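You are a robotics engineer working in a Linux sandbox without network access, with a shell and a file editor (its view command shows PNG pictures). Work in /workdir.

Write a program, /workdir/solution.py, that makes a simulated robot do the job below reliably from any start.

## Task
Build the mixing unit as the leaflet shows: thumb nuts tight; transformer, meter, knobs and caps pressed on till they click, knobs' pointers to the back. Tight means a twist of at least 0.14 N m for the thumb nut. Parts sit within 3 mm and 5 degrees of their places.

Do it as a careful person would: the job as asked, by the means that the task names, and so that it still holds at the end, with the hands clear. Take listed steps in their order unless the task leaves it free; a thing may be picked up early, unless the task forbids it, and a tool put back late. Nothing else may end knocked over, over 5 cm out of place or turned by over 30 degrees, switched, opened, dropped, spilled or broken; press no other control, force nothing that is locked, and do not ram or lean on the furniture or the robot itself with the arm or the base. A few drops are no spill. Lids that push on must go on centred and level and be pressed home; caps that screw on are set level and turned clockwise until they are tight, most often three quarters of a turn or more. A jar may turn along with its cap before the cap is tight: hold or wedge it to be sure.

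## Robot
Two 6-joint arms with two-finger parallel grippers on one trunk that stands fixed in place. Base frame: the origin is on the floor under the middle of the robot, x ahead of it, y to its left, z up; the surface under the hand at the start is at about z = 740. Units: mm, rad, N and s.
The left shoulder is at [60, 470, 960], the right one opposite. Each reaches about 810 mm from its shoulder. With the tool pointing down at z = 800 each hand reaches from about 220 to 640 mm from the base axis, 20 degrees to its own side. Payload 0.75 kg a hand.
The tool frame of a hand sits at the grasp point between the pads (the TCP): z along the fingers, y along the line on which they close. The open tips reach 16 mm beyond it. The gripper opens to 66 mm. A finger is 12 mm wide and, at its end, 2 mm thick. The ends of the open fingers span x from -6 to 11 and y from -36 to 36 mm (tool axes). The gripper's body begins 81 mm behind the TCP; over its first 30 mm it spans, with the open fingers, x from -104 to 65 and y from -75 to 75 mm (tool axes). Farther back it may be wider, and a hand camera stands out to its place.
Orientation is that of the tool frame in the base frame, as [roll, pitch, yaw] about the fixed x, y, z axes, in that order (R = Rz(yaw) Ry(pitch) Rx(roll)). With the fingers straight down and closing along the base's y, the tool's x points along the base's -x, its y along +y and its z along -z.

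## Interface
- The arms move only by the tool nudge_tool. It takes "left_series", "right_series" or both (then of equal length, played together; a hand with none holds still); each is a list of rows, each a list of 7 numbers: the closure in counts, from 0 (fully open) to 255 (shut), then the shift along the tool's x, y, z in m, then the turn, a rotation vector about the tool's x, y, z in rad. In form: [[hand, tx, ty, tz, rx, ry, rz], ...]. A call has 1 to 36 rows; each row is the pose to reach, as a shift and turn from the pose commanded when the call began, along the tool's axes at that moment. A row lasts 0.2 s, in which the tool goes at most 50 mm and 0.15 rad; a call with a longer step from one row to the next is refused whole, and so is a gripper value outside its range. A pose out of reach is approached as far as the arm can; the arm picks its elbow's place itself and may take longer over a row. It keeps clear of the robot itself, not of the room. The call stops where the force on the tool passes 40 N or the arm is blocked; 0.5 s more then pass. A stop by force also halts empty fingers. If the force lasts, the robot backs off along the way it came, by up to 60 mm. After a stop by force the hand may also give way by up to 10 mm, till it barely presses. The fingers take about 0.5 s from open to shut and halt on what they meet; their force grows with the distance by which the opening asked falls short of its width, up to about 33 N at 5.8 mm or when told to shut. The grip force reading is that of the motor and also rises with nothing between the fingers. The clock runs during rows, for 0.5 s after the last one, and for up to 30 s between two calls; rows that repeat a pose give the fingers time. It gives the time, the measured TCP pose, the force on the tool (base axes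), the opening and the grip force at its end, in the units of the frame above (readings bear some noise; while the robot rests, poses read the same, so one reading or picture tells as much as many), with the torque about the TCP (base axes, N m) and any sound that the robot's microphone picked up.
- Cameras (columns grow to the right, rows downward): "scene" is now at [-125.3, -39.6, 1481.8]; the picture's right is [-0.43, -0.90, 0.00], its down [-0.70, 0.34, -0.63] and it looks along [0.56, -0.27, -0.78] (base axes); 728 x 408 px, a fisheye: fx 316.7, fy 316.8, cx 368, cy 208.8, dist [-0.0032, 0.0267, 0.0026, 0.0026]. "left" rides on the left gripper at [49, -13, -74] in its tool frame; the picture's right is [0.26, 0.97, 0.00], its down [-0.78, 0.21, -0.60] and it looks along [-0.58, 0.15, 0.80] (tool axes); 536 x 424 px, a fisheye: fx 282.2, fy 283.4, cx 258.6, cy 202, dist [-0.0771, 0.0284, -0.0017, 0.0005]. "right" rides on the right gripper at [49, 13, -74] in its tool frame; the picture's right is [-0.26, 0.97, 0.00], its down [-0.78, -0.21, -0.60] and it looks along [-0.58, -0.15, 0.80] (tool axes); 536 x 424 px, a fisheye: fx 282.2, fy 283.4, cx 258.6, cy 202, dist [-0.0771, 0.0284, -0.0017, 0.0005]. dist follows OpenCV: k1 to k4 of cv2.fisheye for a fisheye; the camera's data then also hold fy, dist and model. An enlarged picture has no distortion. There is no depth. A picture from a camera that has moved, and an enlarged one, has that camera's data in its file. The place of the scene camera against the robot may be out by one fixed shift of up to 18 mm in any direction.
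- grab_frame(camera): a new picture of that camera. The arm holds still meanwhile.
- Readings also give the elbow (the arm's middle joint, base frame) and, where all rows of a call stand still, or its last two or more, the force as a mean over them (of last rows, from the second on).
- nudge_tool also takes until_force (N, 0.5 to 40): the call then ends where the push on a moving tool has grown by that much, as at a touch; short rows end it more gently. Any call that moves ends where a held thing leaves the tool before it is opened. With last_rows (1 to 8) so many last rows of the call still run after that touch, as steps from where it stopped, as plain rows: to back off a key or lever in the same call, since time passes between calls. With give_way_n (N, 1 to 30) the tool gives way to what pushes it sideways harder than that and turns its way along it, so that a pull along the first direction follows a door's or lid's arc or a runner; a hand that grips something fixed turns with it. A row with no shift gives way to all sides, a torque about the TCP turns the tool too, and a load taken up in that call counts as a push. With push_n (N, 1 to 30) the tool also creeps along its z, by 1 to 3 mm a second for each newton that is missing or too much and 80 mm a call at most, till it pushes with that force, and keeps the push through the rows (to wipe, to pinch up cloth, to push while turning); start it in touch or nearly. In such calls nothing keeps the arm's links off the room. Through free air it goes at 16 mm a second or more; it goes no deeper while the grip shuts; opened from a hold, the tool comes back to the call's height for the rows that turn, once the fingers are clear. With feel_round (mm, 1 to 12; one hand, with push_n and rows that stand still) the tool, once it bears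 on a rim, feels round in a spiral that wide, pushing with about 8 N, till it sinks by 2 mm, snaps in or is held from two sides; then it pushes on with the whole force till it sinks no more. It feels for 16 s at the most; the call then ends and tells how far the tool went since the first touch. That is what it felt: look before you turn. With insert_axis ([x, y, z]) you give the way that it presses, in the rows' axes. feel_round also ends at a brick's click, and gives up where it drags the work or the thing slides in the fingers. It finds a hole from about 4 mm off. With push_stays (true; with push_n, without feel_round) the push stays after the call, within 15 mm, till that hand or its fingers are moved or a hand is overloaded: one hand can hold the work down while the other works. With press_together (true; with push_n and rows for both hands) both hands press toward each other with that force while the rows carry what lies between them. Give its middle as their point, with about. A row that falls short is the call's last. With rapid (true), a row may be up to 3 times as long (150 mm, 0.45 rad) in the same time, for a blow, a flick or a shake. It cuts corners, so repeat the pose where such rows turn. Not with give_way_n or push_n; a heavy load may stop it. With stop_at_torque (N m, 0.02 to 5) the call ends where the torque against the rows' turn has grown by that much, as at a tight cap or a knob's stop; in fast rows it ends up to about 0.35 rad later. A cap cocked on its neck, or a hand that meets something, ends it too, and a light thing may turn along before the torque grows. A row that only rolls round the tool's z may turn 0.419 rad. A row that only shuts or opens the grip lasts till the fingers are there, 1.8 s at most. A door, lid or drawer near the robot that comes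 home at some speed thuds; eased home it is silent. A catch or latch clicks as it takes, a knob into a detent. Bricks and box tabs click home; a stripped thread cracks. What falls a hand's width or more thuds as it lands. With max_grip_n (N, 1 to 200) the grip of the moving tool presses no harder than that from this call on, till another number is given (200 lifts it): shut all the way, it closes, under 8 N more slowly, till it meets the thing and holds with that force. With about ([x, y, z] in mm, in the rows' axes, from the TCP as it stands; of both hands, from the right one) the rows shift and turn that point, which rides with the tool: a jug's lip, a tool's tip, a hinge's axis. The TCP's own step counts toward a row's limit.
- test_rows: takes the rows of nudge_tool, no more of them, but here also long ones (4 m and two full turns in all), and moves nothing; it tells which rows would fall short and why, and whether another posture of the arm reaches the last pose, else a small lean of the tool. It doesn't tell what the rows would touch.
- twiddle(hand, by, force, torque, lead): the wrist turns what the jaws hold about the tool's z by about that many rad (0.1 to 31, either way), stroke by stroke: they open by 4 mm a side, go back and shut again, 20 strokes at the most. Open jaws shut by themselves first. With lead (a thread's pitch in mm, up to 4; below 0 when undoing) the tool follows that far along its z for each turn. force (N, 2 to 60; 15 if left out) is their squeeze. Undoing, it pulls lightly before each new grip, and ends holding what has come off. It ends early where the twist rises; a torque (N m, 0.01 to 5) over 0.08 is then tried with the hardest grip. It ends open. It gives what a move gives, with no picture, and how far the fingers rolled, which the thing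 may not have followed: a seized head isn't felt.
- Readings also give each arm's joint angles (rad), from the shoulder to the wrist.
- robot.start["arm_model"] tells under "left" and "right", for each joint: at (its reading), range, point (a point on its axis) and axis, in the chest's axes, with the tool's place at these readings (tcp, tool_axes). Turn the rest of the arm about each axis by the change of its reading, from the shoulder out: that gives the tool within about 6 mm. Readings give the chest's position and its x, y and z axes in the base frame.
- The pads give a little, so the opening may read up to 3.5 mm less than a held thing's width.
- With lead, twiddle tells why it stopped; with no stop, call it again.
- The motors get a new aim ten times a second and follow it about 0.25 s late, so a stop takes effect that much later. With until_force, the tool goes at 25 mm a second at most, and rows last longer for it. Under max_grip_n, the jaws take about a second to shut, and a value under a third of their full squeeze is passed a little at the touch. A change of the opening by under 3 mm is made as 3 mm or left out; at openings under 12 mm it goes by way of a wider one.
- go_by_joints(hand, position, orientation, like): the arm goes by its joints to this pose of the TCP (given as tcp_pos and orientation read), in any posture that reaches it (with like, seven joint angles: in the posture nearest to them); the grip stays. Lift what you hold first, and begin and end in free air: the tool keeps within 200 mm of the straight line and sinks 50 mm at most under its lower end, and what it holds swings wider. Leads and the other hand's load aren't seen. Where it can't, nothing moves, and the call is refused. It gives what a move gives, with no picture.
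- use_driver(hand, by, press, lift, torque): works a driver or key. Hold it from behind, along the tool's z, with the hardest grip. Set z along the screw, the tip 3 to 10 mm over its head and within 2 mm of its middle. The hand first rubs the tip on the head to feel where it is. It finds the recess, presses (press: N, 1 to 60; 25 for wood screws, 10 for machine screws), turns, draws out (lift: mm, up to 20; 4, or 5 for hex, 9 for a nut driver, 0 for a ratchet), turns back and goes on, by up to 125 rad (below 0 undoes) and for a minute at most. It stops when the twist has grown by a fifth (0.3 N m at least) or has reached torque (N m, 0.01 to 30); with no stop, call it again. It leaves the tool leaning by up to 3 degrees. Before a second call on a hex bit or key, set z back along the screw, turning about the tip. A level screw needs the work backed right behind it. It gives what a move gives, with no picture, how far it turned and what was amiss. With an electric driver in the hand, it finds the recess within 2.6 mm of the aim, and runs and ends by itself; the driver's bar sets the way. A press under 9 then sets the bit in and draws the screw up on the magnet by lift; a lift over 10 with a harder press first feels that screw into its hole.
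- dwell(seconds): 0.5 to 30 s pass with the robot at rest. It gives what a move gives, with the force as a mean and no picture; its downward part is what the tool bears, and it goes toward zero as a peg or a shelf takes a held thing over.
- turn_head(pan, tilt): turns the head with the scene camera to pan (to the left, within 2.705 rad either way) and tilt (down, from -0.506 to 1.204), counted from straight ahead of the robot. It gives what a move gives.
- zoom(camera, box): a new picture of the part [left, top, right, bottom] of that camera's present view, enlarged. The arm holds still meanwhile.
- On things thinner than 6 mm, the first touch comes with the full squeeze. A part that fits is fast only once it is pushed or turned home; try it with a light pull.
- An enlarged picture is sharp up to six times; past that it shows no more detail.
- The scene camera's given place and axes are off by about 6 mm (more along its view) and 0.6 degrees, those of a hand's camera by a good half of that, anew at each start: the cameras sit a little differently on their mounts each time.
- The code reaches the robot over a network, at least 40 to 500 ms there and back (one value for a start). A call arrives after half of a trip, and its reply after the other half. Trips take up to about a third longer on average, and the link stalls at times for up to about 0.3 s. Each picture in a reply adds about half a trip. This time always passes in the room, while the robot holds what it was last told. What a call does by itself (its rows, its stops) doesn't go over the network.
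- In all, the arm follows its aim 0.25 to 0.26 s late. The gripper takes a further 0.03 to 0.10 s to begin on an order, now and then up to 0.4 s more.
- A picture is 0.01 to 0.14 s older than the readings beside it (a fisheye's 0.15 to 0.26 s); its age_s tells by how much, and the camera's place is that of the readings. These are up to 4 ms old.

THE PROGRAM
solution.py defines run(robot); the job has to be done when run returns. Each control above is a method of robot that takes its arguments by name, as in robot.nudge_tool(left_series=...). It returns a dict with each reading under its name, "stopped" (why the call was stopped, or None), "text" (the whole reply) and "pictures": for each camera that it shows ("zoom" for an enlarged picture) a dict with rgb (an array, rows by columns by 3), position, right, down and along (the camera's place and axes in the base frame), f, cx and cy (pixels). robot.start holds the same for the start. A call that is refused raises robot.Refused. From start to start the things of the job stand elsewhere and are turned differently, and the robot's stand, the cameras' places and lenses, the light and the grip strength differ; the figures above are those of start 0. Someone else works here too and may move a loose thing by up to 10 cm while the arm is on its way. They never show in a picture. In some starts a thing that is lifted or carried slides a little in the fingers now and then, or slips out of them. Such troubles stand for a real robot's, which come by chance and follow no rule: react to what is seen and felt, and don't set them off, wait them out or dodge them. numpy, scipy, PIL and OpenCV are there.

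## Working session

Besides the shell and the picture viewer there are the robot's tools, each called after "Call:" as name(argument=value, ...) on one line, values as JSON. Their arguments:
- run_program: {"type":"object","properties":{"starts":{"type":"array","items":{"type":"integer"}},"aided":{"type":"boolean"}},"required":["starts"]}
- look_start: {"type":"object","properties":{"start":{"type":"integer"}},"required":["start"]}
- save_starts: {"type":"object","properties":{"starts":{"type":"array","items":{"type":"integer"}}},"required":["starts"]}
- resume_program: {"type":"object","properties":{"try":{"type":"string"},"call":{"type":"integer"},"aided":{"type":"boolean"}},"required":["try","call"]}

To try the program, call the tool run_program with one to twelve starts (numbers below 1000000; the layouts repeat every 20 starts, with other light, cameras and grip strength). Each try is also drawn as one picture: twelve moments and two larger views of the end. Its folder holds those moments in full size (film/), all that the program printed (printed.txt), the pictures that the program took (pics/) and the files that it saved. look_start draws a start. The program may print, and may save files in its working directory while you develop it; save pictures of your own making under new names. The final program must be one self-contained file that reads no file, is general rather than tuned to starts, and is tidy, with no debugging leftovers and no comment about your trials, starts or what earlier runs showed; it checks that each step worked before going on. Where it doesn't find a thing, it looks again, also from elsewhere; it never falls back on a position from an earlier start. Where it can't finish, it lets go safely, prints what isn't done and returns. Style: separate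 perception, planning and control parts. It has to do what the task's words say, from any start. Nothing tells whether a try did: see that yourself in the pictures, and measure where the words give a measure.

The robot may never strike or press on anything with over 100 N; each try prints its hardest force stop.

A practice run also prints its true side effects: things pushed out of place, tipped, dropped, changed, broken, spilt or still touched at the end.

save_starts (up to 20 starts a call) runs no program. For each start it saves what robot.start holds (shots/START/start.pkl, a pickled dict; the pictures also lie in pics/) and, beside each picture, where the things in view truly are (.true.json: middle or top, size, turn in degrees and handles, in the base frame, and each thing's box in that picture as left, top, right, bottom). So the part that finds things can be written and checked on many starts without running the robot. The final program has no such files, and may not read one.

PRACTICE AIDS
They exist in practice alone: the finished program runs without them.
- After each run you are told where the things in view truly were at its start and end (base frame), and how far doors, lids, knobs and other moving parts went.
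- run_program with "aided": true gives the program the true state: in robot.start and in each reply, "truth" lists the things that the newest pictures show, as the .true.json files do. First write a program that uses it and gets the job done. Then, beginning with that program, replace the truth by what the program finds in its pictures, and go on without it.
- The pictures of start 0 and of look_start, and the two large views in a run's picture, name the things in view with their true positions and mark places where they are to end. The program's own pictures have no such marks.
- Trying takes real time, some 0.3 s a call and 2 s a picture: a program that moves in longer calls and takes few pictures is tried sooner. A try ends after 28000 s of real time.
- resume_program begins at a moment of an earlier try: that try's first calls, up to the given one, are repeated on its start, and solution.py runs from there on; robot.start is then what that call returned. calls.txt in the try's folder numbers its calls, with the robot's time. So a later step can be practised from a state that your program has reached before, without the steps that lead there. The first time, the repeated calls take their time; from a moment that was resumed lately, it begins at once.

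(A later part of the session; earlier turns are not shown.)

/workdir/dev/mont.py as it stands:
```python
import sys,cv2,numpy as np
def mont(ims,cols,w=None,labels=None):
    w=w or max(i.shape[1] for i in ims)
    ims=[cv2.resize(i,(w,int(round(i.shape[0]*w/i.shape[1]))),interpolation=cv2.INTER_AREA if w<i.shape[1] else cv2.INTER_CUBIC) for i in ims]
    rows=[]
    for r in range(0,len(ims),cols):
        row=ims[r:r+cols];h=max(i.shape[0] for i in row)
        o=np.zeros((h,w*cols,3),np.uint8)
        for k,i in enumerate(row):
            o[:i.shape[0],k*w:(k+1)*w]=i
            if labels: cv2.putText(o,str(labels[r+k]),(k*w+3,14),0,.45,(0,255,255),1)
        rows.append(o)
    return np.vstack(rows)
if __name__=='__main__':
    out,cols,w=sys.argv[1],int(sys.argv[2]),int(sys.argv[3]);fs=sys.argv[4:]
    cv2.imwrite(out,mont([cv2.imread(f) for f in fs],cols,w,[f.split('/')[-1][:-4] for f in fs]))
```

```bash
cd /workdir; cat src/n_hand.py; cat dev/tail.py dev/lib.py dev/m1.py dev/t dev/o
```

```text
# =====================================================================================
# Control: what a hand does with its arm and its camera
# =====================================================================================

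SEARCH = [(0, 0), (0, 0), (0.9, 0), (-0.9, 0), (0, 0.9), (0, -0.9), (0, 0), (1.1, 1.1), (-1.1, -1.1), (1.1, -1.1),
          (-1.1, 1.1)]
CARRY_HEIGHT = 76.0
PRESSES = (8, 15, 22, 29, 35)
ENTERED = 1.2
TIGHT, TWIST_STEP, SLIPPING_GRIP = 0.24, 0.05, 12.0


class Hand:
    def __init__(self, bench, name):
        self.bench, self.name = bench, name
        self.arm = Arm(bench.robot, name)
        self.camera = HandCamera(bench.robot, self.arm)
        self.parked = False
        self.held = self.hold = self.grip = None

    # ----- free air -----

    def park_pose(self):
        return drawn_in(self.arm, (-60 if self.name == "left" else -100) * DEG, 185, 1000)

    def draw_back(self):
        """Clears the head's view before anything is known: first straight back from the walls, then in."""
        self.arm.send([shifted(self.arm.aim, (-120, 15 * self.arm.linkage.sense, 0))])
        self.arm.swing(self.arm.linkage.inverse(self.park_pose()))
        self.parked = True

    def park(self):
        if not self.parked:
            self._go(self.park_pose())
            self.parked = True

    def travel(self, goal):
        """Goes through free air to a pose, with the other arm out of the way."""
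        for other in self.bench.hands:
            if other is not self:
                other.park()
        self.parked = False
        self._go(goal)

    def _go(self, goal):
        """Swings by the joints where there is room for that, and glides where it is tight."""
        arm, obstacles = self.arm, self.bench.obstacles()
        here = arm.tool
        start, end = roomier(arm, here, obstacles), roomier(arm, goal, obstacles)
        if start is not here:
            self.glide(start)
        stops = route(arm, end, obstacles, [apply(self.hold, self.held.shape.rows[::8, :3])] if self.held else [])
        if stops is None:
            raise Trouble("there is no free way for the arm")
        for T in stops:
            if not arm.swing(arm.calibration.joints_for(T)):
                raise Trouble("the arm was stopped on its way")
        if end is not goal:
            self.glide(goal)

    def glide(self, T):
        if not self.arm.glide(T):
            raise Trouble("the hand was stopped on its way")

    def rise(self):
        self.glide(clear_above(self.arm.tool, self.arm.opening, self.bench.obstacles()))

    def calibrate(self):
        """Learns where the camera sits, and where the hand truly is, from looks at the large things."""
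        arm, camera = self.arm, self.camera
        arm.calibration, camera.mount = Calibration(arm.linkage), camera.given_mount
        views = calibration_views(arm, camera.mount, self.bench.fixtures, self.bench.obstacles(), 10)
        self.travel(views[0][1])
        fingers = []
        for opening in (46, 30, 14):
            arm.open_to(opening)
            fingers.append(camera.finger_view())
        score = camera.find_mount(fingers)
        log('mount', score, difference(camera.mount, camera.given_mount) * SC)
        if score < 0.6:
            raise Trouble(f"the {self.name} camera does not make out its fingers")
        arm.open_to(0)
        sightings, misfits = [], np.zeros(0)
        for fixture, T in views:
            self.travel(T)
            wide = camera.wide()
            sure = len(sightings) >= 3
            fit = locate(fixture.shape, fixture.T, [wide], [8, 8, 8, 0.05, 0.05, 0.05],
                         20 if sure else 45, (0,) if sure else (-0.05, 0, 0.05), wide.camera[:3, 3])
            if fit.score > 0.5:
                sightings.append((arm.joints, fixture.T @ inv(fit.T) @ wide.camera))
                misfits = arm.calibration.learn(sightings, camera.mount)
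        log('misfits', misfits, 'hand', arm.calibration.errors[18:] * SC)
        if (misfits < 3).sum() < 7:
            raise Trouble(f"the {self.name} camera does not see things where the head saw them")

    # ----- looks -----

    def sight(self, fixture, wide=None):
        """The pose of the case, the board or the panel as the hand sees it from where it is."""
        wide = wide or self.camera.wide()
        for reach, rolls in ((12, (0,)), (50, (0, 0.06, -0.06))):
            fit = locate(fixture.shape, fixture.T, [wide], [6, 6, 2, 0.012, 0.012, 0.04], reach, rolls)
            log('    sight', fixture.name, round(fit.score, 2), fit.count, difference(fit.T, fixture.T) * SC)
            snap(wide, [(fixture.shape, fit.T)], 'sight')
            if fit.score > 0.63 and fit.count > 60:
                fixture.T = laid_flat(fit.T)
                return fit.T
        raise Trouble(f"the {fixture.name} is not where it was")

    def close_up(self, point, width):
        return self.camera.enlarged(self.camera.wide(), point, width)

    def follow_up(self, thing):
        """Where a thing lies just now, as seen from over it."""
        if isinstance(thing, Fixture):
            return self.sight(thing)
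        picture = self.close_up(thing.centre, 70)
        fit = track(thing.kind, thing.T, picture, [4, 4, 0.8, 0.02, 0.02, 0.2], 7)
        log('    track', round(fit.score, 2), difference(fit.T, thing.T) * SC)
        snap(picture, [(thing.shape, fit.T)], 'track')
        if fit.score < 0.55:
            raise Trouble(f"the {thing.name} is not where it was")
        thing.T = nearest_turn(thing.kind, fit.T, thing.T)
        return thing.T

    def check_hold(self, also=None):
        """Measures how the held thing lies in the hand; gives a wide picture and a close one that also shows a point."""
        if self.arm.opening < self.grip.width - 4.5:
            raise Trouble(f"the {self.held.name} has slipped out of the fingers")
        wide, tool = self.camera.wide(), self.arm.tool
        if isinstance(self.held, Fixture):
            close = wide
            picture = wide.in_frame(tool)
            fit = locate(self.held.shape, self.hold, [picture], [3, 1, 3, 0.05, 0.05, 0.05], 16, pivot=PAD)
        else:
            middle = apply(tool @ self.hold, self.held.kind.middle)
            close = self.camera.enlarged(wide, *((middle, 62) if also is None else (0.6 * middle + 0.4 * also, 85)))
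            picture = close.in_frame(tool)
            fit = track(self.held.kind, self.hold, picture, [2, 0.5, 0.8, 0.02, 0.04, 0.1], 4)
            fit.T = nearest_turn(self.held.kind, fit.T, self.hold)
        log('    hold', round(fit.score, 2), difference(fit.T @ inv(self.hold) @ pose(p=PAD), pose(p=PAD)) * SC, self.arm.opening)
        snap(picture, [(self.held.shape, fit.T)], 'hold')
        if fit.score < 0.45:
            raise Trouble(f"the {self.held.name} is not in the hand as it should be")
        self.hold = fit.T
        for picture in (wide, close):
            picture.blockers = picture.blockers + [(self.held.shape, tool @ self.hold, 1.5)]
        return wide, close

    # ----- taking and leaving -----

    def take(self, thing, grip):
        """Comes down on a thing, shuts the fingers on it and lifts it."""
        arm = self.arm
        thing.inspected = False
        T = thing.T @ grip.coming
        self.travel(clear_above(T, grip.opening, self.bench.obstacles()))
        arm.open_to(grip.opening)
        planned = thing.T
        seen = self.follow_up(thing)
        T = shifted(turned(T, rz(rotvec(seen @ inv(planned))[2]), apply(T, PAD)), apply(seen @ grip.coming, PAD) - apply(T, PAD))
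        if gap(seen, planned)[1] > 0.3 or arm_room(arm, T, self.bench.obstacles()) < 7:
            raise Trouble(f"the {thing.name} does not lie as it seemed to")
        self.glide(shifted(T, way_up(T) * 14))
        self.glide(shifted(T, way_up(T) * 1.0))
        arm.settle(T, within=1.3, tries=2)
        log('    at grip', difference(arm.tool @ pose(p=PAD), T @ pose(p=PAD)) * SC)
        if norm(apply(arm.tool, PAD) - apply(T, PAD)) > 4.5 or not -4 < arm.shut() - grip.width < 2.5:
            log('    shut', arm.opening, grip.width)
            arm.open_to(grip.opening)
            self.rise()
            raise Trouble(f"the fingers did not close on the {thing.name} as they should")
        self.held, self.grip = thing, grip
        self.hold = as_held(grip, inv(arm.tool) @ seen)
        if isinstance(thing, Fixture):
            arm.load = (self.hold[:3, 3], -thing.weight * EZ)
        self.glide(shifted(T, EZ * HOVER))
        self.check_hold()

    def let_go(self):
        """Opens the fingers and rises from what they held."""
        arm = self.arm
        self.held.T = arm.tool @ self.hold
        self.held, arm.load = None, NO_LOAD
        arm.open_to(arm.opening + FINGER_GAP)
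        self.rise()

    def put_down(self, goal):
        T = goal @ inv(self.hold)
        (self.glide if isinstance(self.held, Fixture) else self.travel)(shifted(T, EZ * HOVER))
        self.glide(shifted(T, EZ * 5))
        self.arm.dip(self.arm.tool[2, 3] - T[2, 3] + 1.5)
        log('    put', difference(self.arm.tool @ self.hold, goal) * SC)
        self.let_go()

    def back_off(self):
        """Rises clear of the work; with the board or the panel it returns to over where that lay."""
        arm = self.arm
        if self.held and arm.opening < self.grip.width - 4.5:
            if self.held in self.bench.parts:
                self.bench.parts.remove(self.held)
            self.held, arm.load = None, NO_LOAD
        if isinstance(self.held, Fixture):
            self.carry_to(self.held.T)
        elif not self.parked and arm.tool[2, 3] < MAT_TOP + 125:
            self.glide(shifted(arm.tool, EZ * (MAT_TOP + 125 - arm.tool[2, 3])))

    def carry_to(self, goal):
        """Levels the board or the panel, and carries it over all that stands on the mat to over a pose."""
        for _ in range(4):
            hold = self.hold
            self.glide(laid_flat(self.arm.tool @ hold, MAT_TOP + CARRY_HEIGHT) @ inv(hold))
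            self.check_hold()
            if gap(hold, self.hold)[1] < 0.03:
                break
        self.glide(laid_flat(goal, MAT_TOP + CARRY_HEIGHT) @ inv(self.hold))

    def put_aside(self):
        bench, thing = self.bench, self.held
        if isinstance(thing, Fixture):
            places = (shifted(thing.T, d) for d in sorted(grid(*[np.arange(-60, 61, 15)] * 2, [0]), key=norm))
            goal = next((T for T in places if distance_to(bench.things(), footprint(thing, T)) > 6), thing.T)
            self.carry_to(goal)
        else:
            spots = free_spots(bench.right.arm, bench.mat, bench.things(), thing.centre)
            poses, costs = resting_goals(thing.kind, spots)(self.grip)
            costs = costs + awkwardness(self.arm, poses @ inv(self.hold))
            goal = next((poses[i] for i in np.argsort(costs) if can_reach_in(
                self.arm, poses[i] @ inv(self.hold), self.grip.width + FINGER_GAP, bench.obstacles())), thing.T)
        self.put_down(goal)

    # ----- fitting -----

    def height_over(self, seat):
        return (self.arm.tool @ self.hold)[2, 3] - seat[2, 3]

    def dip_into(self, seat, entry, depth, lever, clearance=3.5):
        """Sets the held thing right over a seat, which it meets entry mm higher up, and lowers it by depth from there."""
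        arm = self.arm
        ready = arm.before_dip(shifted(seat @ inv(self.hold), EZ * entry), clearance)
        if gap(ready, arm.tool)[0] > 4:
            self.glide(ready)
        arm.settle(ready, self.hold[:3, 3], lever, within=0.35)
        arm.dip(self.height_over(seat) - entry + depth)

    def enter_fixture(self, place, entry, clearance, aside):
        """Lowers the board or the panel into its place in the case, which shows best when it is so far aside."""
        arm, case = self.arm, self.bench.case
        for offset in SEARCH:
            self.glide(shifted(case.T @ place @ inv(self.hold), aside + EZ * entry))
            seat = self.sight(case, self.check_hold()[0]) @ place
            self.dip_into(shifted(seat, (*offset, 0)), entry, 4.5, 110.0, clearance)
            self.check_hold()
            log('   dip', offset, difference(arm.tool @ self.hold, seat) * SC, arm.reading('contact_force'))
            if self.height_over(seat) < entry - 2.3:
                arm.sink(self.height_over(seat) + 2)
                self.check_hold()
                log('   sunk', difference(arm.tool @ self.hold, seat) * SC)
                if apply(arm.tool @ self.hold, self.held.corners)[:, 2].max() - seat[2, 3] < 0.6 * entry:
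                    return
            self.glide(shifted(arm.tool, EZ * (entry + 15 - self.height_over(seat))))
            self.check_hold()
        raise Trouble(f"the {self.held.name} does not go in")

    def enter_part(self, seat, place):
        """Sets the held part on its seat, in the turn that the place has, and pushes it home."""
        arm, case = self.arm, self.bench.case
        shape = seat.shape_on(case.shape)

        def beside():
            T = case.T @ place @ inv(self.hold)
            return shifted(T, EZ * (seat.entry + 12) - unit(T[:3, 0] * (1, 1, 0)) * (seat.kind.size.max() / 2 + 12))

        def aim():
            self.glide(beside())
            point = apply(case.T @ place, EZ * seat.entry)
            wide, close = self.check_hold(point)
            T = self.sight(case, wide)
            fit = fit_seat(shape, T, close, point)
            log('    seat', round(fit.score, 2), fit.count, difference(fit.T, T)[:3], fit.sigma[:3])
            snap(close, [(shape, fit.T)], 'seat')
            return (fit.T if fit.score > 0.45 else T) @ place

        self.travel(shifted(beside(), EZ * 25))
        for offset in SEARCH:
            if offset == (0, 0):
                T = aim()
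            clicks = arm.clicks
            self.dip_into(shifted(T, (*offset, 0)), seat.entry, 3.5, 12.0)
            log('   dip', offset, 'sunk', round(seat.entry - self.height_over(T), 2), difference(arm.tool @ self.hold, T) * SC, arm.reading('contact_force'))
            if self.height_over(T) < seat.entry - ENTERED:
                arm.sink(self.height_over(T) - 3 * (seat.kind is NUT))
                log('   sunk', difference(arm.tool @ self.hold, T) * SC)
                if seat.kind is not NUT and (arm.clicks > clicks or self.press(self.height_over(T))):
                    return
                self.check_hold()
                if self.height_over(T) < seat.entry - ENTERED - 1:
                    return
            arm.dip(self.height_over(T) - seat.entry - 3.5)
        raise Trouble(f"the {self.held.name} does not go in")

    def press(self, depth):
        """Presses so far down, harder each time; gives whether something clicked."""
        T, clicks = shifted(self.arm.tool, -EZ * depth), self.arm.clicks
        for force in PRESSES:
            free = self.arm.press(T, force)
            log('   press', force, difference(self.arm.tool, T) * SC, self.arm.reading('contact_force'), self.arm.clicks - clicks)
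            if self.arm.clicks > clicks or not free:
                break
        return self.arm.clicks > clicks

    def come_down(self, point, opening, leans):
        """Brings the fingertips to a point on the unit, with as little turning as there is room for."""
        arm, around = self.arm, self.bench.obstacles(*self.bench.parts)
        poses = np.array([Grip(point, yaw, lean, 0.0).G for yaw in np.arange(0, 360, 15) * DEG for lean in leans])
        costs = awkwardness(arm, poses) + [0.3 * gap(T, arm.tool)[1] for T in poses]
        T = next((T for T in poses[np.argsort(costs)] if can_reach_in(arm, T, opening, around)), None)
        if T is None:
            raise Trouble("the hand can't reach down there")
        self.travel(shifted(T, EZ * HOVER))
        arm.open_to(opening)
        self.glide(shifted(T, EZ * 14))
        self.glide(T)

    def press_top(self, part, depth):
        """Presses with the shut fingers on a part that stands so far proud; gives whether it clicked."""
        self.come_down(apply(part.T, EZ * (part.kind.height + 3)), 0.0, UPRIGHT_LEANS)
        clicked = self.press(depth + 3)
        self.rise()
        self.arm.open_to(45)
        return clicked

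    def look_at_mounted(self, part, seat):
        """The pose of a part against the seat that it has been set on, or None if it is not to be seen there."""
        case = self.bench.case
        wide = self.camera.wide()
        T = self.sight(case, wide) @ seat.place
        close = self.camera.enlarged(wide, apply(T, part.kind.middle), 62)
        close.blockers = close.blockers + [(case.shape, T @ inv(seat.place), -0.3)]
        fits = [track(part.kind, T @ pose(p=EZ * height), close, [0.7, 0.7, 3, 0.015, 0.015, 0.1], 1.5)
                for height in np.linspace(0, seat.entry, 3)]
        fit = max(fits, key=lambda fit: fit.score)
        part.T = nearest_turn(part.kind, fit.T, T)
        log('   mounted', part.name, [round(f.score, 2) for f in fits], difference(part.T, T) * SC, [(t['centre'], t['foot_top_z'], t['yaw'], t['tilt']) for t in RB.lasttruth if norm(np.array(t['centre']) - part.centre) < 22 and part.kind.name in t['name']])
        snap(close, [(part.shape, fit.T)], 'mounted')
        return inv(T) @ part.T if fit.score > 0.6 else None

    def screw_down(self, nut):
        """Runs a nut down its stud in strokes, with so light a grip that the fingers slip once it bears; then tightens it."""
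        arm, around, home = self.arm, self.bench.obstacles(), nut.centre
        wide_open = NUT.size[0] + 10

        def round_nut():
            return Grip(nut.centre - EZ * 4, heading(-arm.tool[:, 0]), 0.0, 0.0).G

        self.come_down(nut.centre - EZ * 4, wide_open, [0.0])
        slipped = False
        for stroke in range(18):
            arm.spin(round_nut(), nut.centre, free_turn(arm, round_nut(), nut.centre, -1, around))
            fit = track(NUT, nut.T, self.close_up(nut.centre, 70), [3, 3, 1, 0.005, 0.005, 0.1], 4)
            if fit.score < 0.55:
                raise Trouble("the thumb nut is no longer between the fingers")
            nut.T = fit.T
            arm.settle(round_nut(), within=1.0, tries=2)
            if (slipped or stroke > 9) and abs(arm.shut() - NUT.size[0]) < 4 and self.tighten():
                arm.open_to(wide_open)
                return self.rise()
            width = arm.shut(SLIPPING_GRIP)
            if abs(width - NUT.size[0]) > 4:
                raise Trouble("the fingers did not close on the thumb nut")
            back = np.clip(home - nut.centre, (-3, -3, 0), (3, 3, 0)) * (1, 1, 0) - EZ * 0.7
            turn = free_turn(arm, arm.tool, nut.centre, 1, around)
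            free = arm.spin(arm.tool, nut.centre, turn, back, stop_at_torque=0.45)
            slipped = not free or arm.reading("torque")[2] > 0.09 or arm.opening > width + 0.4
            log('   stroke', round(fit.score, 2), nut.centre - home, round(turn, 1), free, arm.reading('torque'), width, arm.opening)
            arm.open_to(wide_open)
            if not free:
                arm.swing(arm.calibration.joints_for(round_nut()))
        raise Trouble("the thumb nut does not get tight")

    def tighten(self):
        """Twists on in small steps while something resists; gives whether it has withstood the full twist twice in a row."""
        torques = [0.0]
        while min(torques[-2:]) < TIGHT and len(torques) < (30 if max(torques[-6:]) > 0.1 else 8):
            torques.append(self.arm.twist(TWIST_STEP))
        log('   tighten', torques)
        return min(torques[-2:]) >= TIGHT

    def shove(self, case, distance):
        """Slides the case along its length, with the open fingers against its front wall or its back rim."""
        arm, sense = self.arm, np.sign(distance)
        for lean in np.array([20, 28, 36]) * DEG:
            P = Grip(np.array([-90 * sense, 0, 26]), 0.0, lean, 0.0).G
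            while finger_room(P, FULL_OPENING, [(case.shape, np.eye(4))]) < 12:
                P = shifted(P, -sense * EX)
            if joint_room(arm, case.T @ shifted(P, EZ * 45)) > 0:
                break
        self.travel(case.T @ shifted(P, EZ * 45))
        arm.open_to(FULL_OPENING)
        start = self.sight(case) @ P
        way = sense * case.T[:3, 0]
        self.glide(start)
        arm.glide(shifted(start, way * (12 + abs(distance))), 7.0, free=False)
        case.T = shifted(case.T, way * max(way @ (arm.tool - start)[:3, 3] - 12, 0))
        self.glide(shifted(arm.tool, -way * 12))
        self.glide(shifted(arm.tool, EZ * 45))
        self.sight(case)
# ---- dev harness ----
import pickle, time, sys, os, io, traceback
np.set_printoptions(precision=2, suppress=True, linewidth=170)
_out = open('out.txt', 'w')
T0 = time.time()
def log(*a):
    import builtins
    builtins.print(f'[{RB.n if RB else 0} {time.time()-T0:.0f}s]', *a, file=_out, flush=True)
RB = None
class Rob:
    def __init__(s, r):
        s.r = r; s.start = r.start; s.Refused = r.Refused; s.n = 0; s.truth = {}; s.note(r.start); s.shots = []
    def note(s, reply):
        s.lasttruth = reply.get('truth') or getattr(s, 'lasttruth', [])
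    def __getattr__(s, k):
        f = getattr(s.r, k)
        def call(**kw):
            s.n += 1
            r = f(**kw); s.note(r)
            ex = [l for l in r['text'].split('\n') if not l.startswith(('left', 'right', 'chest', 'head', 't:', 'stops so', 'every row'))]
            if ex and k not in ('grab_frame', 'zoom'): log('   >>', k, ' | '.join(ex)[:400])
            return r
        return call
def wrapped(robot):
    global RB
    RB = Rob(robot); return RB
def truth(name): return [t for t in RB.lasttruth if t['name'] == name]
def dump(name, obj): pickle.dump(obj, open(name, 'wb'))
def plain(p): return dict(rgb=p.rgb, f=p.f[0], fy=p.f[1], cx=p.centre[0], cy=p.centre[1], dist=p.dist, model='fisheye' if p.dist is not None else None, camera=p.camera.copy())
def overlay(p, items, name):
    im = np.ascontiguousarray(p.rgb[..., ::-1]).copy()
    for k, (shape, T) in enumerate(items):
        for u in Outline(shape, T, p, 3000).pixels: cv2.circle(im, (int(u[0]*16), int(u[1]*16)), 9, [(255,0,255),(0,255,255),(255,255,0)][k%3], -1, cv2.LINE_AA, 4)
    cv2.imwrite(name, im)
def _known():
    g = globals(); d = {k: v for k, v in g.items() if isinstance(v, type) and v.__module__ == Shape.__module__ or (k.isupper() and type(v).__name__ in ('Shape', 'Kind'))}
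    d['ROBOT'] = RB; return d
def checkpoint(name, obj):
    ids = {id(v): k for k, v in _known().items()}
    class P(pickle.Pickler):
        def persistent_id(s, o): return ids.get(id(o))
    with open(name + '.ck', 'wb') as f: P(f).dump((RB.n, obj))
    log('CHECKPOINT', name, 'call', RB.n)
def restore(path):
    d = _known()
    class U(pickle.Unpickler):
        def persistent_load(s, k): return d[k]
    RB.n, obj = U(open(path, 'rb')).load(); return obj
SC = np.array([1, 1, 1, 1e3, 1e3, 1e3])
def snap(p, items, tag):
    os.makedirs('ov', exist_ok=True); overlay(p, items, f'ov/{RB.n:04d}_{tag}.jpg')
def resumed(robot, name):
    import glob
    return restore(sorted(glob.glob(f'/workdir/runs/*_start{os.getcwd().split("start")[-1]}/{name}.ck'))[-1])
import pickle,sys,os,time,json
import glob
for _f in sorted(glob.glob('/workdir/src/*.py')):
    exec(compile(open(_f).read(),_f,'exec'))
np.set_printoptions(precision=2,suppress=True,linewidth=170)
from mont import mont
def camof(p):
    R=np.c_[p['right'],p['down'],p['along']];u,_,v=np.linalg.svd(R);return pose(u@v,p['position'])
def overlay(p,items,scale=1,box=None):
    im=cv2.resize(np.ascontiguousarray(p.rgb[...,::-1]),None,fx=scale,fy=scale,interpolation=cv2.INTER_CUBIC)
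    for k,(shape,T) in enumerate(items):
        o=Outline(shape,T,p,3000)
        for u in (o.pixels+.5)*scale-.5: cv2.circle(im,(int(u[0]*16),int(u[1]*16)),10,[(255,0,255),(0,255,255),(255,255,0)][k%3],-1,cv2.LINE_AA,4)
    return im
def paramfit(build,par,free,obs,iters=6,reach=(6,4,3,3,3,3)):
    """obs: list of [T,[pictures]] ; joint fit of the shape's numbers and the poses"""
    par=dict(par)
    for it in range(iters):
        S=build(par);Ss=[build({**par,k:par[k]+1e-3}) for k in free];n=len(free)
        H=np.eye(n+6*len(obs))*1e-3;b=np.zeros(len(H));sc=[]
        for i,(T,pics) in enumerate(obs):
            for p in pics:
                o=Outline(S,T,p,3000)
                if not len(o.index): continue
                o.find_edges(reach[it]);e,w=o.misfit(T,max(1.6,reach[it]*.7));eye=apply(inv(T),p.camera[:3,3]);sc.append(w.mean())
                Jp=np.stack([((p.project(apply(T,s.edge_points(eye)[o.index]))-o.pixels)*o.normals).sum(1)*1e3 if len(s.rows)==len(S.rows) else 0*e for s in Ss],1)
                J=np.c_[Jp,o.jacobian(T,T[:3,3])];ix=np.r_[:n,n+6*i:n+6*i+6]
                H[np.ix_(ix,ix)]+=J.T@(J*w[:,None]);b[ix]+=J.T@(w*e)
        H[:n,:n]+=np.eye(n)*.5
        d=np.linalg.solve(H,b)
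        for k,v in zip(free,d): par[k]+=v
        for i,ob in enumerate(obs):
            s=d[n+6*i:n+6*i+6];ob[0]=shifted(turned(ob[0],rot(s[3:]),ob[0][:3,3]),s[:3])
    sg=np.sqrt(np.diag(np.linalg.inv(H)))[:n]*.5
    print(' '.join(f'{k}={par[k]:.2f}({s:.2f})' for k,s in zip(free,sg)));print('scores',np.array(sc))
    return par
def unplain(d): return Picture(d,d['camera'])

SC = np.array([1, 1, 1, 1e3, 1e3, 1e3])
def log(*a): print(*a)
def snap(*a): pass
class NoRobot:
    class Refused(Exception): pass
def load(path):
    d={k:v for k,v in globals().items() if isinstance(v,type) or k.isupper()}; d['ROBOT']=NoRobot()
    class U(pickle.Unpickler):
        def persistent_load(s,k): return d[k]
    return U(open('/workdir/runs/'+path,'rb')).load()[1]
def lean(T): return round(angle_between(T[:3,2],-EZ)/DEG)
def shot(hand, run, n):
    """the wide picture of call n (pics numbering) and the zoom after it, in the frame of the work"""
    from PIL import Image
    out=[]
    for k,name in ((n,hand.name),(n+1,'zoom')):
        f=f'/workdir/runs/{run}/pics/{k:03d}_{name}'
        if not os.path.exists(f+'.json'): continue
        d=json.load(open(f+'.json')); d['rgb']=np.asarray(Image.open(f+'.png').convert('RGB'))
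        if not out:
            hand.arm.read=given_pose(d)@inv(hand.camera.given_mount); hand.camera.correction=hand.arm.tool@hand.camera.mount@inv(given_pose(d)); hand.camera.blockers=[(hand_shape(20),hand.arm.tool,1.0)]
        out.append(hand.camera._picture(d))
    return out
class Replay:
    """hands out the pictures of a run in order"""
    Refused=NoRobot.Refused
    def __init__(s,run,first=1):
        from PIL import Image
        s.start=pickle.load(open('/workdir/shots/1/start.pkl','rb')); s.files=[f for f in sorted(glob.glob(f'/workdir/runs/{run}/pics/*.json'),key=lambda f:int(f.split('/')[-1].split('_')[0])) if int(f.split('/')[-1].split('_')[0])>=first and 'true' not in f]
    def next(s,name):
        from PIL import Image
        f=s.files.pop(0); assert f.endswith(name+'.json'),f
        d=json.load(open(f)); d['rgb']=np.asarray(Image.open(f[:-4]+'png').convert('RGB')); return {'pictures':{name:d}}
    def grab_frame(s,camera): return s.next(camera)
    def zoom(s,camera,box): return s.next('zoom')
exec(open('/workdir/dev/lib.py').read())
b=Bench(Replay(sys.argv[1]))
for h in b.hands: h.arm.read=h.park_pose()
ff=find_fixture
def find_fixture(f,wide,tiles,mat,sg):
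    fit=ff(f,wide,tiles,mat,sg); print(f.name,round(fit.score,2),fit.T[:3,3],rotvec(fit.T)/DEG); ims.append(overlay(nearest_first(tiles,fit.T[:3,3])[0],[(f.shape,fit.T)])); return fit
ims=[]
tiles=b.map_table()
print(b.mat[:3,3],[(f.name,f.T[:3,3],heading(f.T[:,0])/DEG) for f in b.fixtures],difference(b.head.correction,np.eye(4))*SC)
for i,im in enumerate(ims): cv2.imwrite(f'/tmp/m{i}.png',im)
#!/bin/bash
# t RUN : steps and troubles of each start of a run
for d in /workdir/runs/$1_start*; do echo "== $(basename $d) $(tail -1 $d/out.txt | cut -c1-60) dips $(grep -c ' dip (' $d/out.txt) relays $(grep -c '] relay' $d/out.txt)"; awk '/STEP/{s=$4} /TROUBLE|>> .*(left the tool|thud|crack|leant|force)/{print "  step",s,$0}' $d/out.txt | cut -c1-${W:-170} | head -${N:-14}; grep -v Trouble $d/printed.txt | tail -${P:-4} | cut -c1-200; done
#!/bin/bash
# o [pattern-to-drop] : filtered log of the newest run
cut -c1-${W:-220} $(ls -d /workdir/runs/*/ | tail -1)out.txt | grep -v -E "settle${1:+|$1}" | tail -${N:-80}
```

```bash
cd /workdir; ls runs/032_start121/ov | sed -n 1,70p | tr '\n' ' '; grep -v settle runs/032_start121/out.txt | cut -c1-230 | sed -n '/STEP 3/,$p' | head -60
```

```text
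0141_sight.jpg 0146_sight.jpg 0149_sight.jpg 0154_sight.jpg 0157_sight.jpg 0162_sight.jpg 0166_sight.jpg 0172_hold.jpg 0174_hold.jpg 0176_hold.jpg 0176_sight.jpg 0178_hold.jpg 0178_sight.jpg 0186_hold.jpg 0188_hold.jpg 0193_sight.jpg 0198_sight.jpg 0201_sight.jpg 0206_sight.jpg 0209_sight.jpg 0214_sight.jpg 0220_view.jpg 0224_view.jpg 0230_track.jpg 0237_hold.jpg 0249_view.jpg 0254_track.jpg 0260_hold.jpg 0265_hold.jpg 0265_seat.jpg 0265_sight.jpg 0280_hold.jpg 0283_sight.jpg 0284_mounted.jpg 0287_sight.jpg 0288_mounted.jpg 0293_sight.jpg 0294_mounted.jpg 0299_sight.jpg 0300_mounted.jpg 0310_sight.jpg 0315_sight.jpg 0318_sight.jpg 0323_sight.jpg 0326_sight.jpg 0331_sight.jpg 0343_view.jpg 0356_view.jpg 0362_view.jpg 0365_view.jpg 0372_view.jpg 0379_view.jpg 0385_view.jpg 0388_view.jpg 0391_view.jpg 0397_view.jpg 0400_view.jpg 0408_view.jpg 0412_view.jpg 0416_view.jpg 0419_view.jpg 0423_track.jpg 0433_sight.jpg 0439_sight.jpg 0442_view.jpg 0445_view.jpg 0451_view.jpg 0458_view.jpg 0461_view.jpg 0464_view.jpg [190 266s] STEP 3 the meter at [ 28. -74.]
[190 266s] case needs 9
[193 268s]     sight case 0.88 423 [-0.01  0.87 -1.27 -9.31 -1.71  1.36]
[198 274s]     sight case 0.88 449 [ 2.64 -0.25 -0.56 -5.19 -5.21  4.99]
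[198 274s] case needs 9
[201 276s]     sight case 0.89 394 [ -0.1    0.13  -1.58 -10.69  -2.95  -6.24]
[206 282s]     sight case 0.89 449 [ 3.72  0.35 -1.31 -5.89 -6.61 -0.18]
[206 282s] case needs 9
[209 283s]     sight case 0.9 389 [ -0.6   -0.39  -1.38 -11.84  -2.62  -0.46]
[214 290s]     sight case 0.88 448 [ 3.15 -0.07 -1.04 -7.19 -5.18 -0.2 ]
[220 295s]     view left ('meter', 0.93, 114, array([352. , 126.2, 760.2]), 90, 0, 0)
[224 299s]     view left ('meter', 0.89, 159, array([350.5, 126. , 760.4]), 89, 71, 80)
[224 299s] relay meter left 2.37 [33, 42] [330.55  43.19 750.54] 0.9702957262759965
[230 303s]     track 0.77 [ 0.32 -0.55 -0.69 -0.32 -1.83 19.28]
[232 304s]     at grip [ 0.34  0.68  1.6   4.57 -1.74  0.34]
[237 308s]     hold 0.76 [ 0.52 -0.   -0.34  4.77 -8.45 10.58] 30.7
[241 314s]     put [-1.21  1.76 -0.39  9.42  5.66 -3.79]
[249 319s]     view left ('meter', 0.71, 122, array([330.3,  44.4, 763.1]), 1, 35, 79)
[249 319s] fit meter 0.23 0
[254 324s]     track 0.62 [ -2.55   0.23  -2.35 -18.59  24.59 -10.58]
[256 325s]     at grip [-0.17 -0.82 -2.51 -2.58 -2.07  3.34]
[260 328s]     hold 0.66 [ 0.6  -0.03 -2.17  5.63 -4.5   6.53] 30.7
[265 333s]     hold 0.61 [-0.1   0.04  0.01 -1.42 -0.61 -1.55] 30.7
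[265 333s]     sight case 0.88 685 [-1.16  0.38  0.11 -5.69  0.77  0.61]
[265 333s]     seat 0.93 484 [0.24 0.17 0.23] [0.02 0.02 0.07]
[272 340s]    dip (0, 0) sunk 1.57 [1.15 0.69 5.93 1.39 6.79 4.31] [1.5, 0.9, -1.0]
[273 341s]    sunk [ 2.49  0.97  4.95  3.69 -2.42 -0.57]
[274 344s]    press 8 [  2.39   0.7    5.06   3.09 -14.23   1.18] [-2.6, -0.6, 2.4] 0
[275 347s]    press 15 [  2.08   0.7    4.88   3.51 -10.18   5.18] [-3.6, -0.6, -0.2] 0
[276 349s]    press 22 [  2.78   0.6    4.65   3.16 -15.19   5.18] [1.7, 0.6, 4.3] 0
[277 353s]    press 29 [  2.29   0.61   4.68   3.39 -10.22   1.17] [-3.2, -1.5, 0.7] 0
[278 356s]    press 35 [  2.69   0.6    3.98   1.46 -11.07   7.08] [0.0, 1.2, 1.9] 0
[280 358s]     hold 0.6 [ 0.06 -0.03 -0.81  7.79 -9.17 -3.36] 30.7
[283 361s]     sight case 0.79 1070 [ 0.11 -0.13 -0.09 -6.3   2.72  0.02]
[284 362s]    mounted meter [0.47, 0.39, 0.34] [-1.06  0.92 -2.6  13.43 -2.58  4.24] [([484.0, -323.0, 780.0], [761.0, 798.0], -91.0, 63)]
[287 364s]     sight case 0.72 1047 [ 0.67 -0.07 -0.14 -3.84  0.67 -0.6 ]
[288 365s]    mounted meter [0.32, 0.31, 0.32] [ -1.61   0.52   8.64 -13.11  24.96 -11.9 ] [([484.0, -323.0, 780.0], [761.0, 798.0], -91.0, 63)]
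[293 368s]     sight case 0.73 1045 [-0.18  0.07 -0.31 -3.94 -3.43  3.16]
[294 369s]    mounted meter [0.3, 0.25, 0.19] [ -0.91  -1.65   1.88 -43.67 -29.22  16.07] [([484.0, -323.0, 780.0], [761.0, 798.0], -91.0, 63)]
[299 373s]     sight case 0.77 1026 [ 0.1  -0.11 -0.36  0.99  0.91 -0.91]
[300 374s]    mounted meter [0.15, 0.2, 0.27] [ -0.13  -1.38   9.92  24.98 -36.08   6.04] [([484.0, -323.0, 780.0], [761.0, 798.0], -91.0, 63)]
[300 374s] TROUBLE the meter has not stayed on its seat
[307 381s]    refound case 0.78 [ 0.99 -0.03 -0.03  0.02  0.05 -0.21]
[307 381s]    refound panel 0.98 [-0.03 -0.    0.01  0.03 -0.02 -0.04]
[307 390s] parts [('yellow fader cap', [342.0, -612.0, 755.0], 0), ('blue fader cap', [405.0, -477.0, 756.0], 0), ('red fader cap', [366.0, -656.0, 760.0], 91), ('blue gain knob', [297.0, -647.0, 756.0], 0), ('green gain knob', [3
[307 390s] case needs 9
[310 394s]     sight case 0.92 359 [-1.38  1.57  0.25 -6.15 -0.2  -1.03]
[315 400s]     sight case 0.87 428 [ 3.42  0.32  1.68 -0.15 -4.36  1.8 ]
[315 400s] case needs 9
[318 402s]     sight case 0.89 399 [-0.02 -0.45  0.3  -5.    1.79 -1.76]
[323 407s]     sight case 0.87 450 [ 3.17  0.16  1.39  1.13 -2.05  2.53]
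[323 407s] case needs 9
[326 409s]     sight case 0.9 401 [ 0.27 -0.34  0.3  -5.14  1.35 -2.14]
[331 415s]     sight case 0.86 463 [ 3.69  0.87  1.35  1.26 -3.38  1.13]
[334 417s] parts [('yellow fader cap', [342.0, -612.0, 755.0], 0), ('blue fader cap', [405.0, -477.0, 756.0], 0), ('red fader cap', [366.0, -656.0, 760.0], 91), ('blue gain knob', [297.0, -647.0, 756.0], 0), ('green gain knob', [3
[337 419s] parts [('yellow fader cap', [342.0, -612.0, 755.0], 0), ('blue fader cap', [405.0, -477.0, 756.0], 0), ('red fader cap', [366.0, -656.0, 760.0], 91), ('blue gain knob', [297.0, -647.0, 756.0], 0), ('green gain knob', [3
[340 423s] parts [('yellow fader cap', [342.0, -612.0, 755.0], 0), ('blue fader cap', [405.0, -477.0, 756.0], 0), ('red fader cap', [366.0, -656.0, 760.0], 91), ('blue gain knob', [297.0, -647.0, 756.0], 0), ('green gain knob', [3
[343 431s]     view right ('meter', 0.35, 36, array([ 364.6, -280.9,  766.3]), 7, 40, 78)
[346 435s] parts [('yellow fader cap', [342.0, -612.0, 755.0], 0), ('blue fader cap', [405.0, -477.0, 756.0], 0), ('red fader cap', [366.0, -656.0, 760.0], 91), ('blue gain knob', [297.0, -647.0, 756.0], 0), ('green gain knob', [3
[352 441s]    refound case 0.79 [ 1.68 -2.35 -0.03  0.02  0.06 -0.42]
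```

```bash
cd /workdir; cd runs/032_start121/ov; python3 /workdir/dev/mont.py /tmp/r47.png 3 1500 0220_view.jpg 0224_view.jpg 0237_hold.jpg 0249_view.jpg 0254_track.jpg 0260_hold.jpg 0265_hold.jpg 0280_hold.jpg 0284_mounted.jpg
```

```text
(no output)
```

View /tmp/r47.png

```text
read_image /tmp/r47.png failed: ret.returncode=1, ret.stderr=b'convert: the picture is 4500x4500 pixels; each side may be at most 4096\n'
```

```bash
cd /workdir; cd runs/032_start121/ov; python3 /workdir/dev/mont.py /tmp/r48.png 3 500 0220_view.jpg 0224_view.jpg 0237_hold.jpg 0249_view.jpg 0254_track.jpg 0260_hold.jpg 0265_hold.jpg 0280_hold.jpg 0284_mounted.jpg
```

```text
(no output)
```

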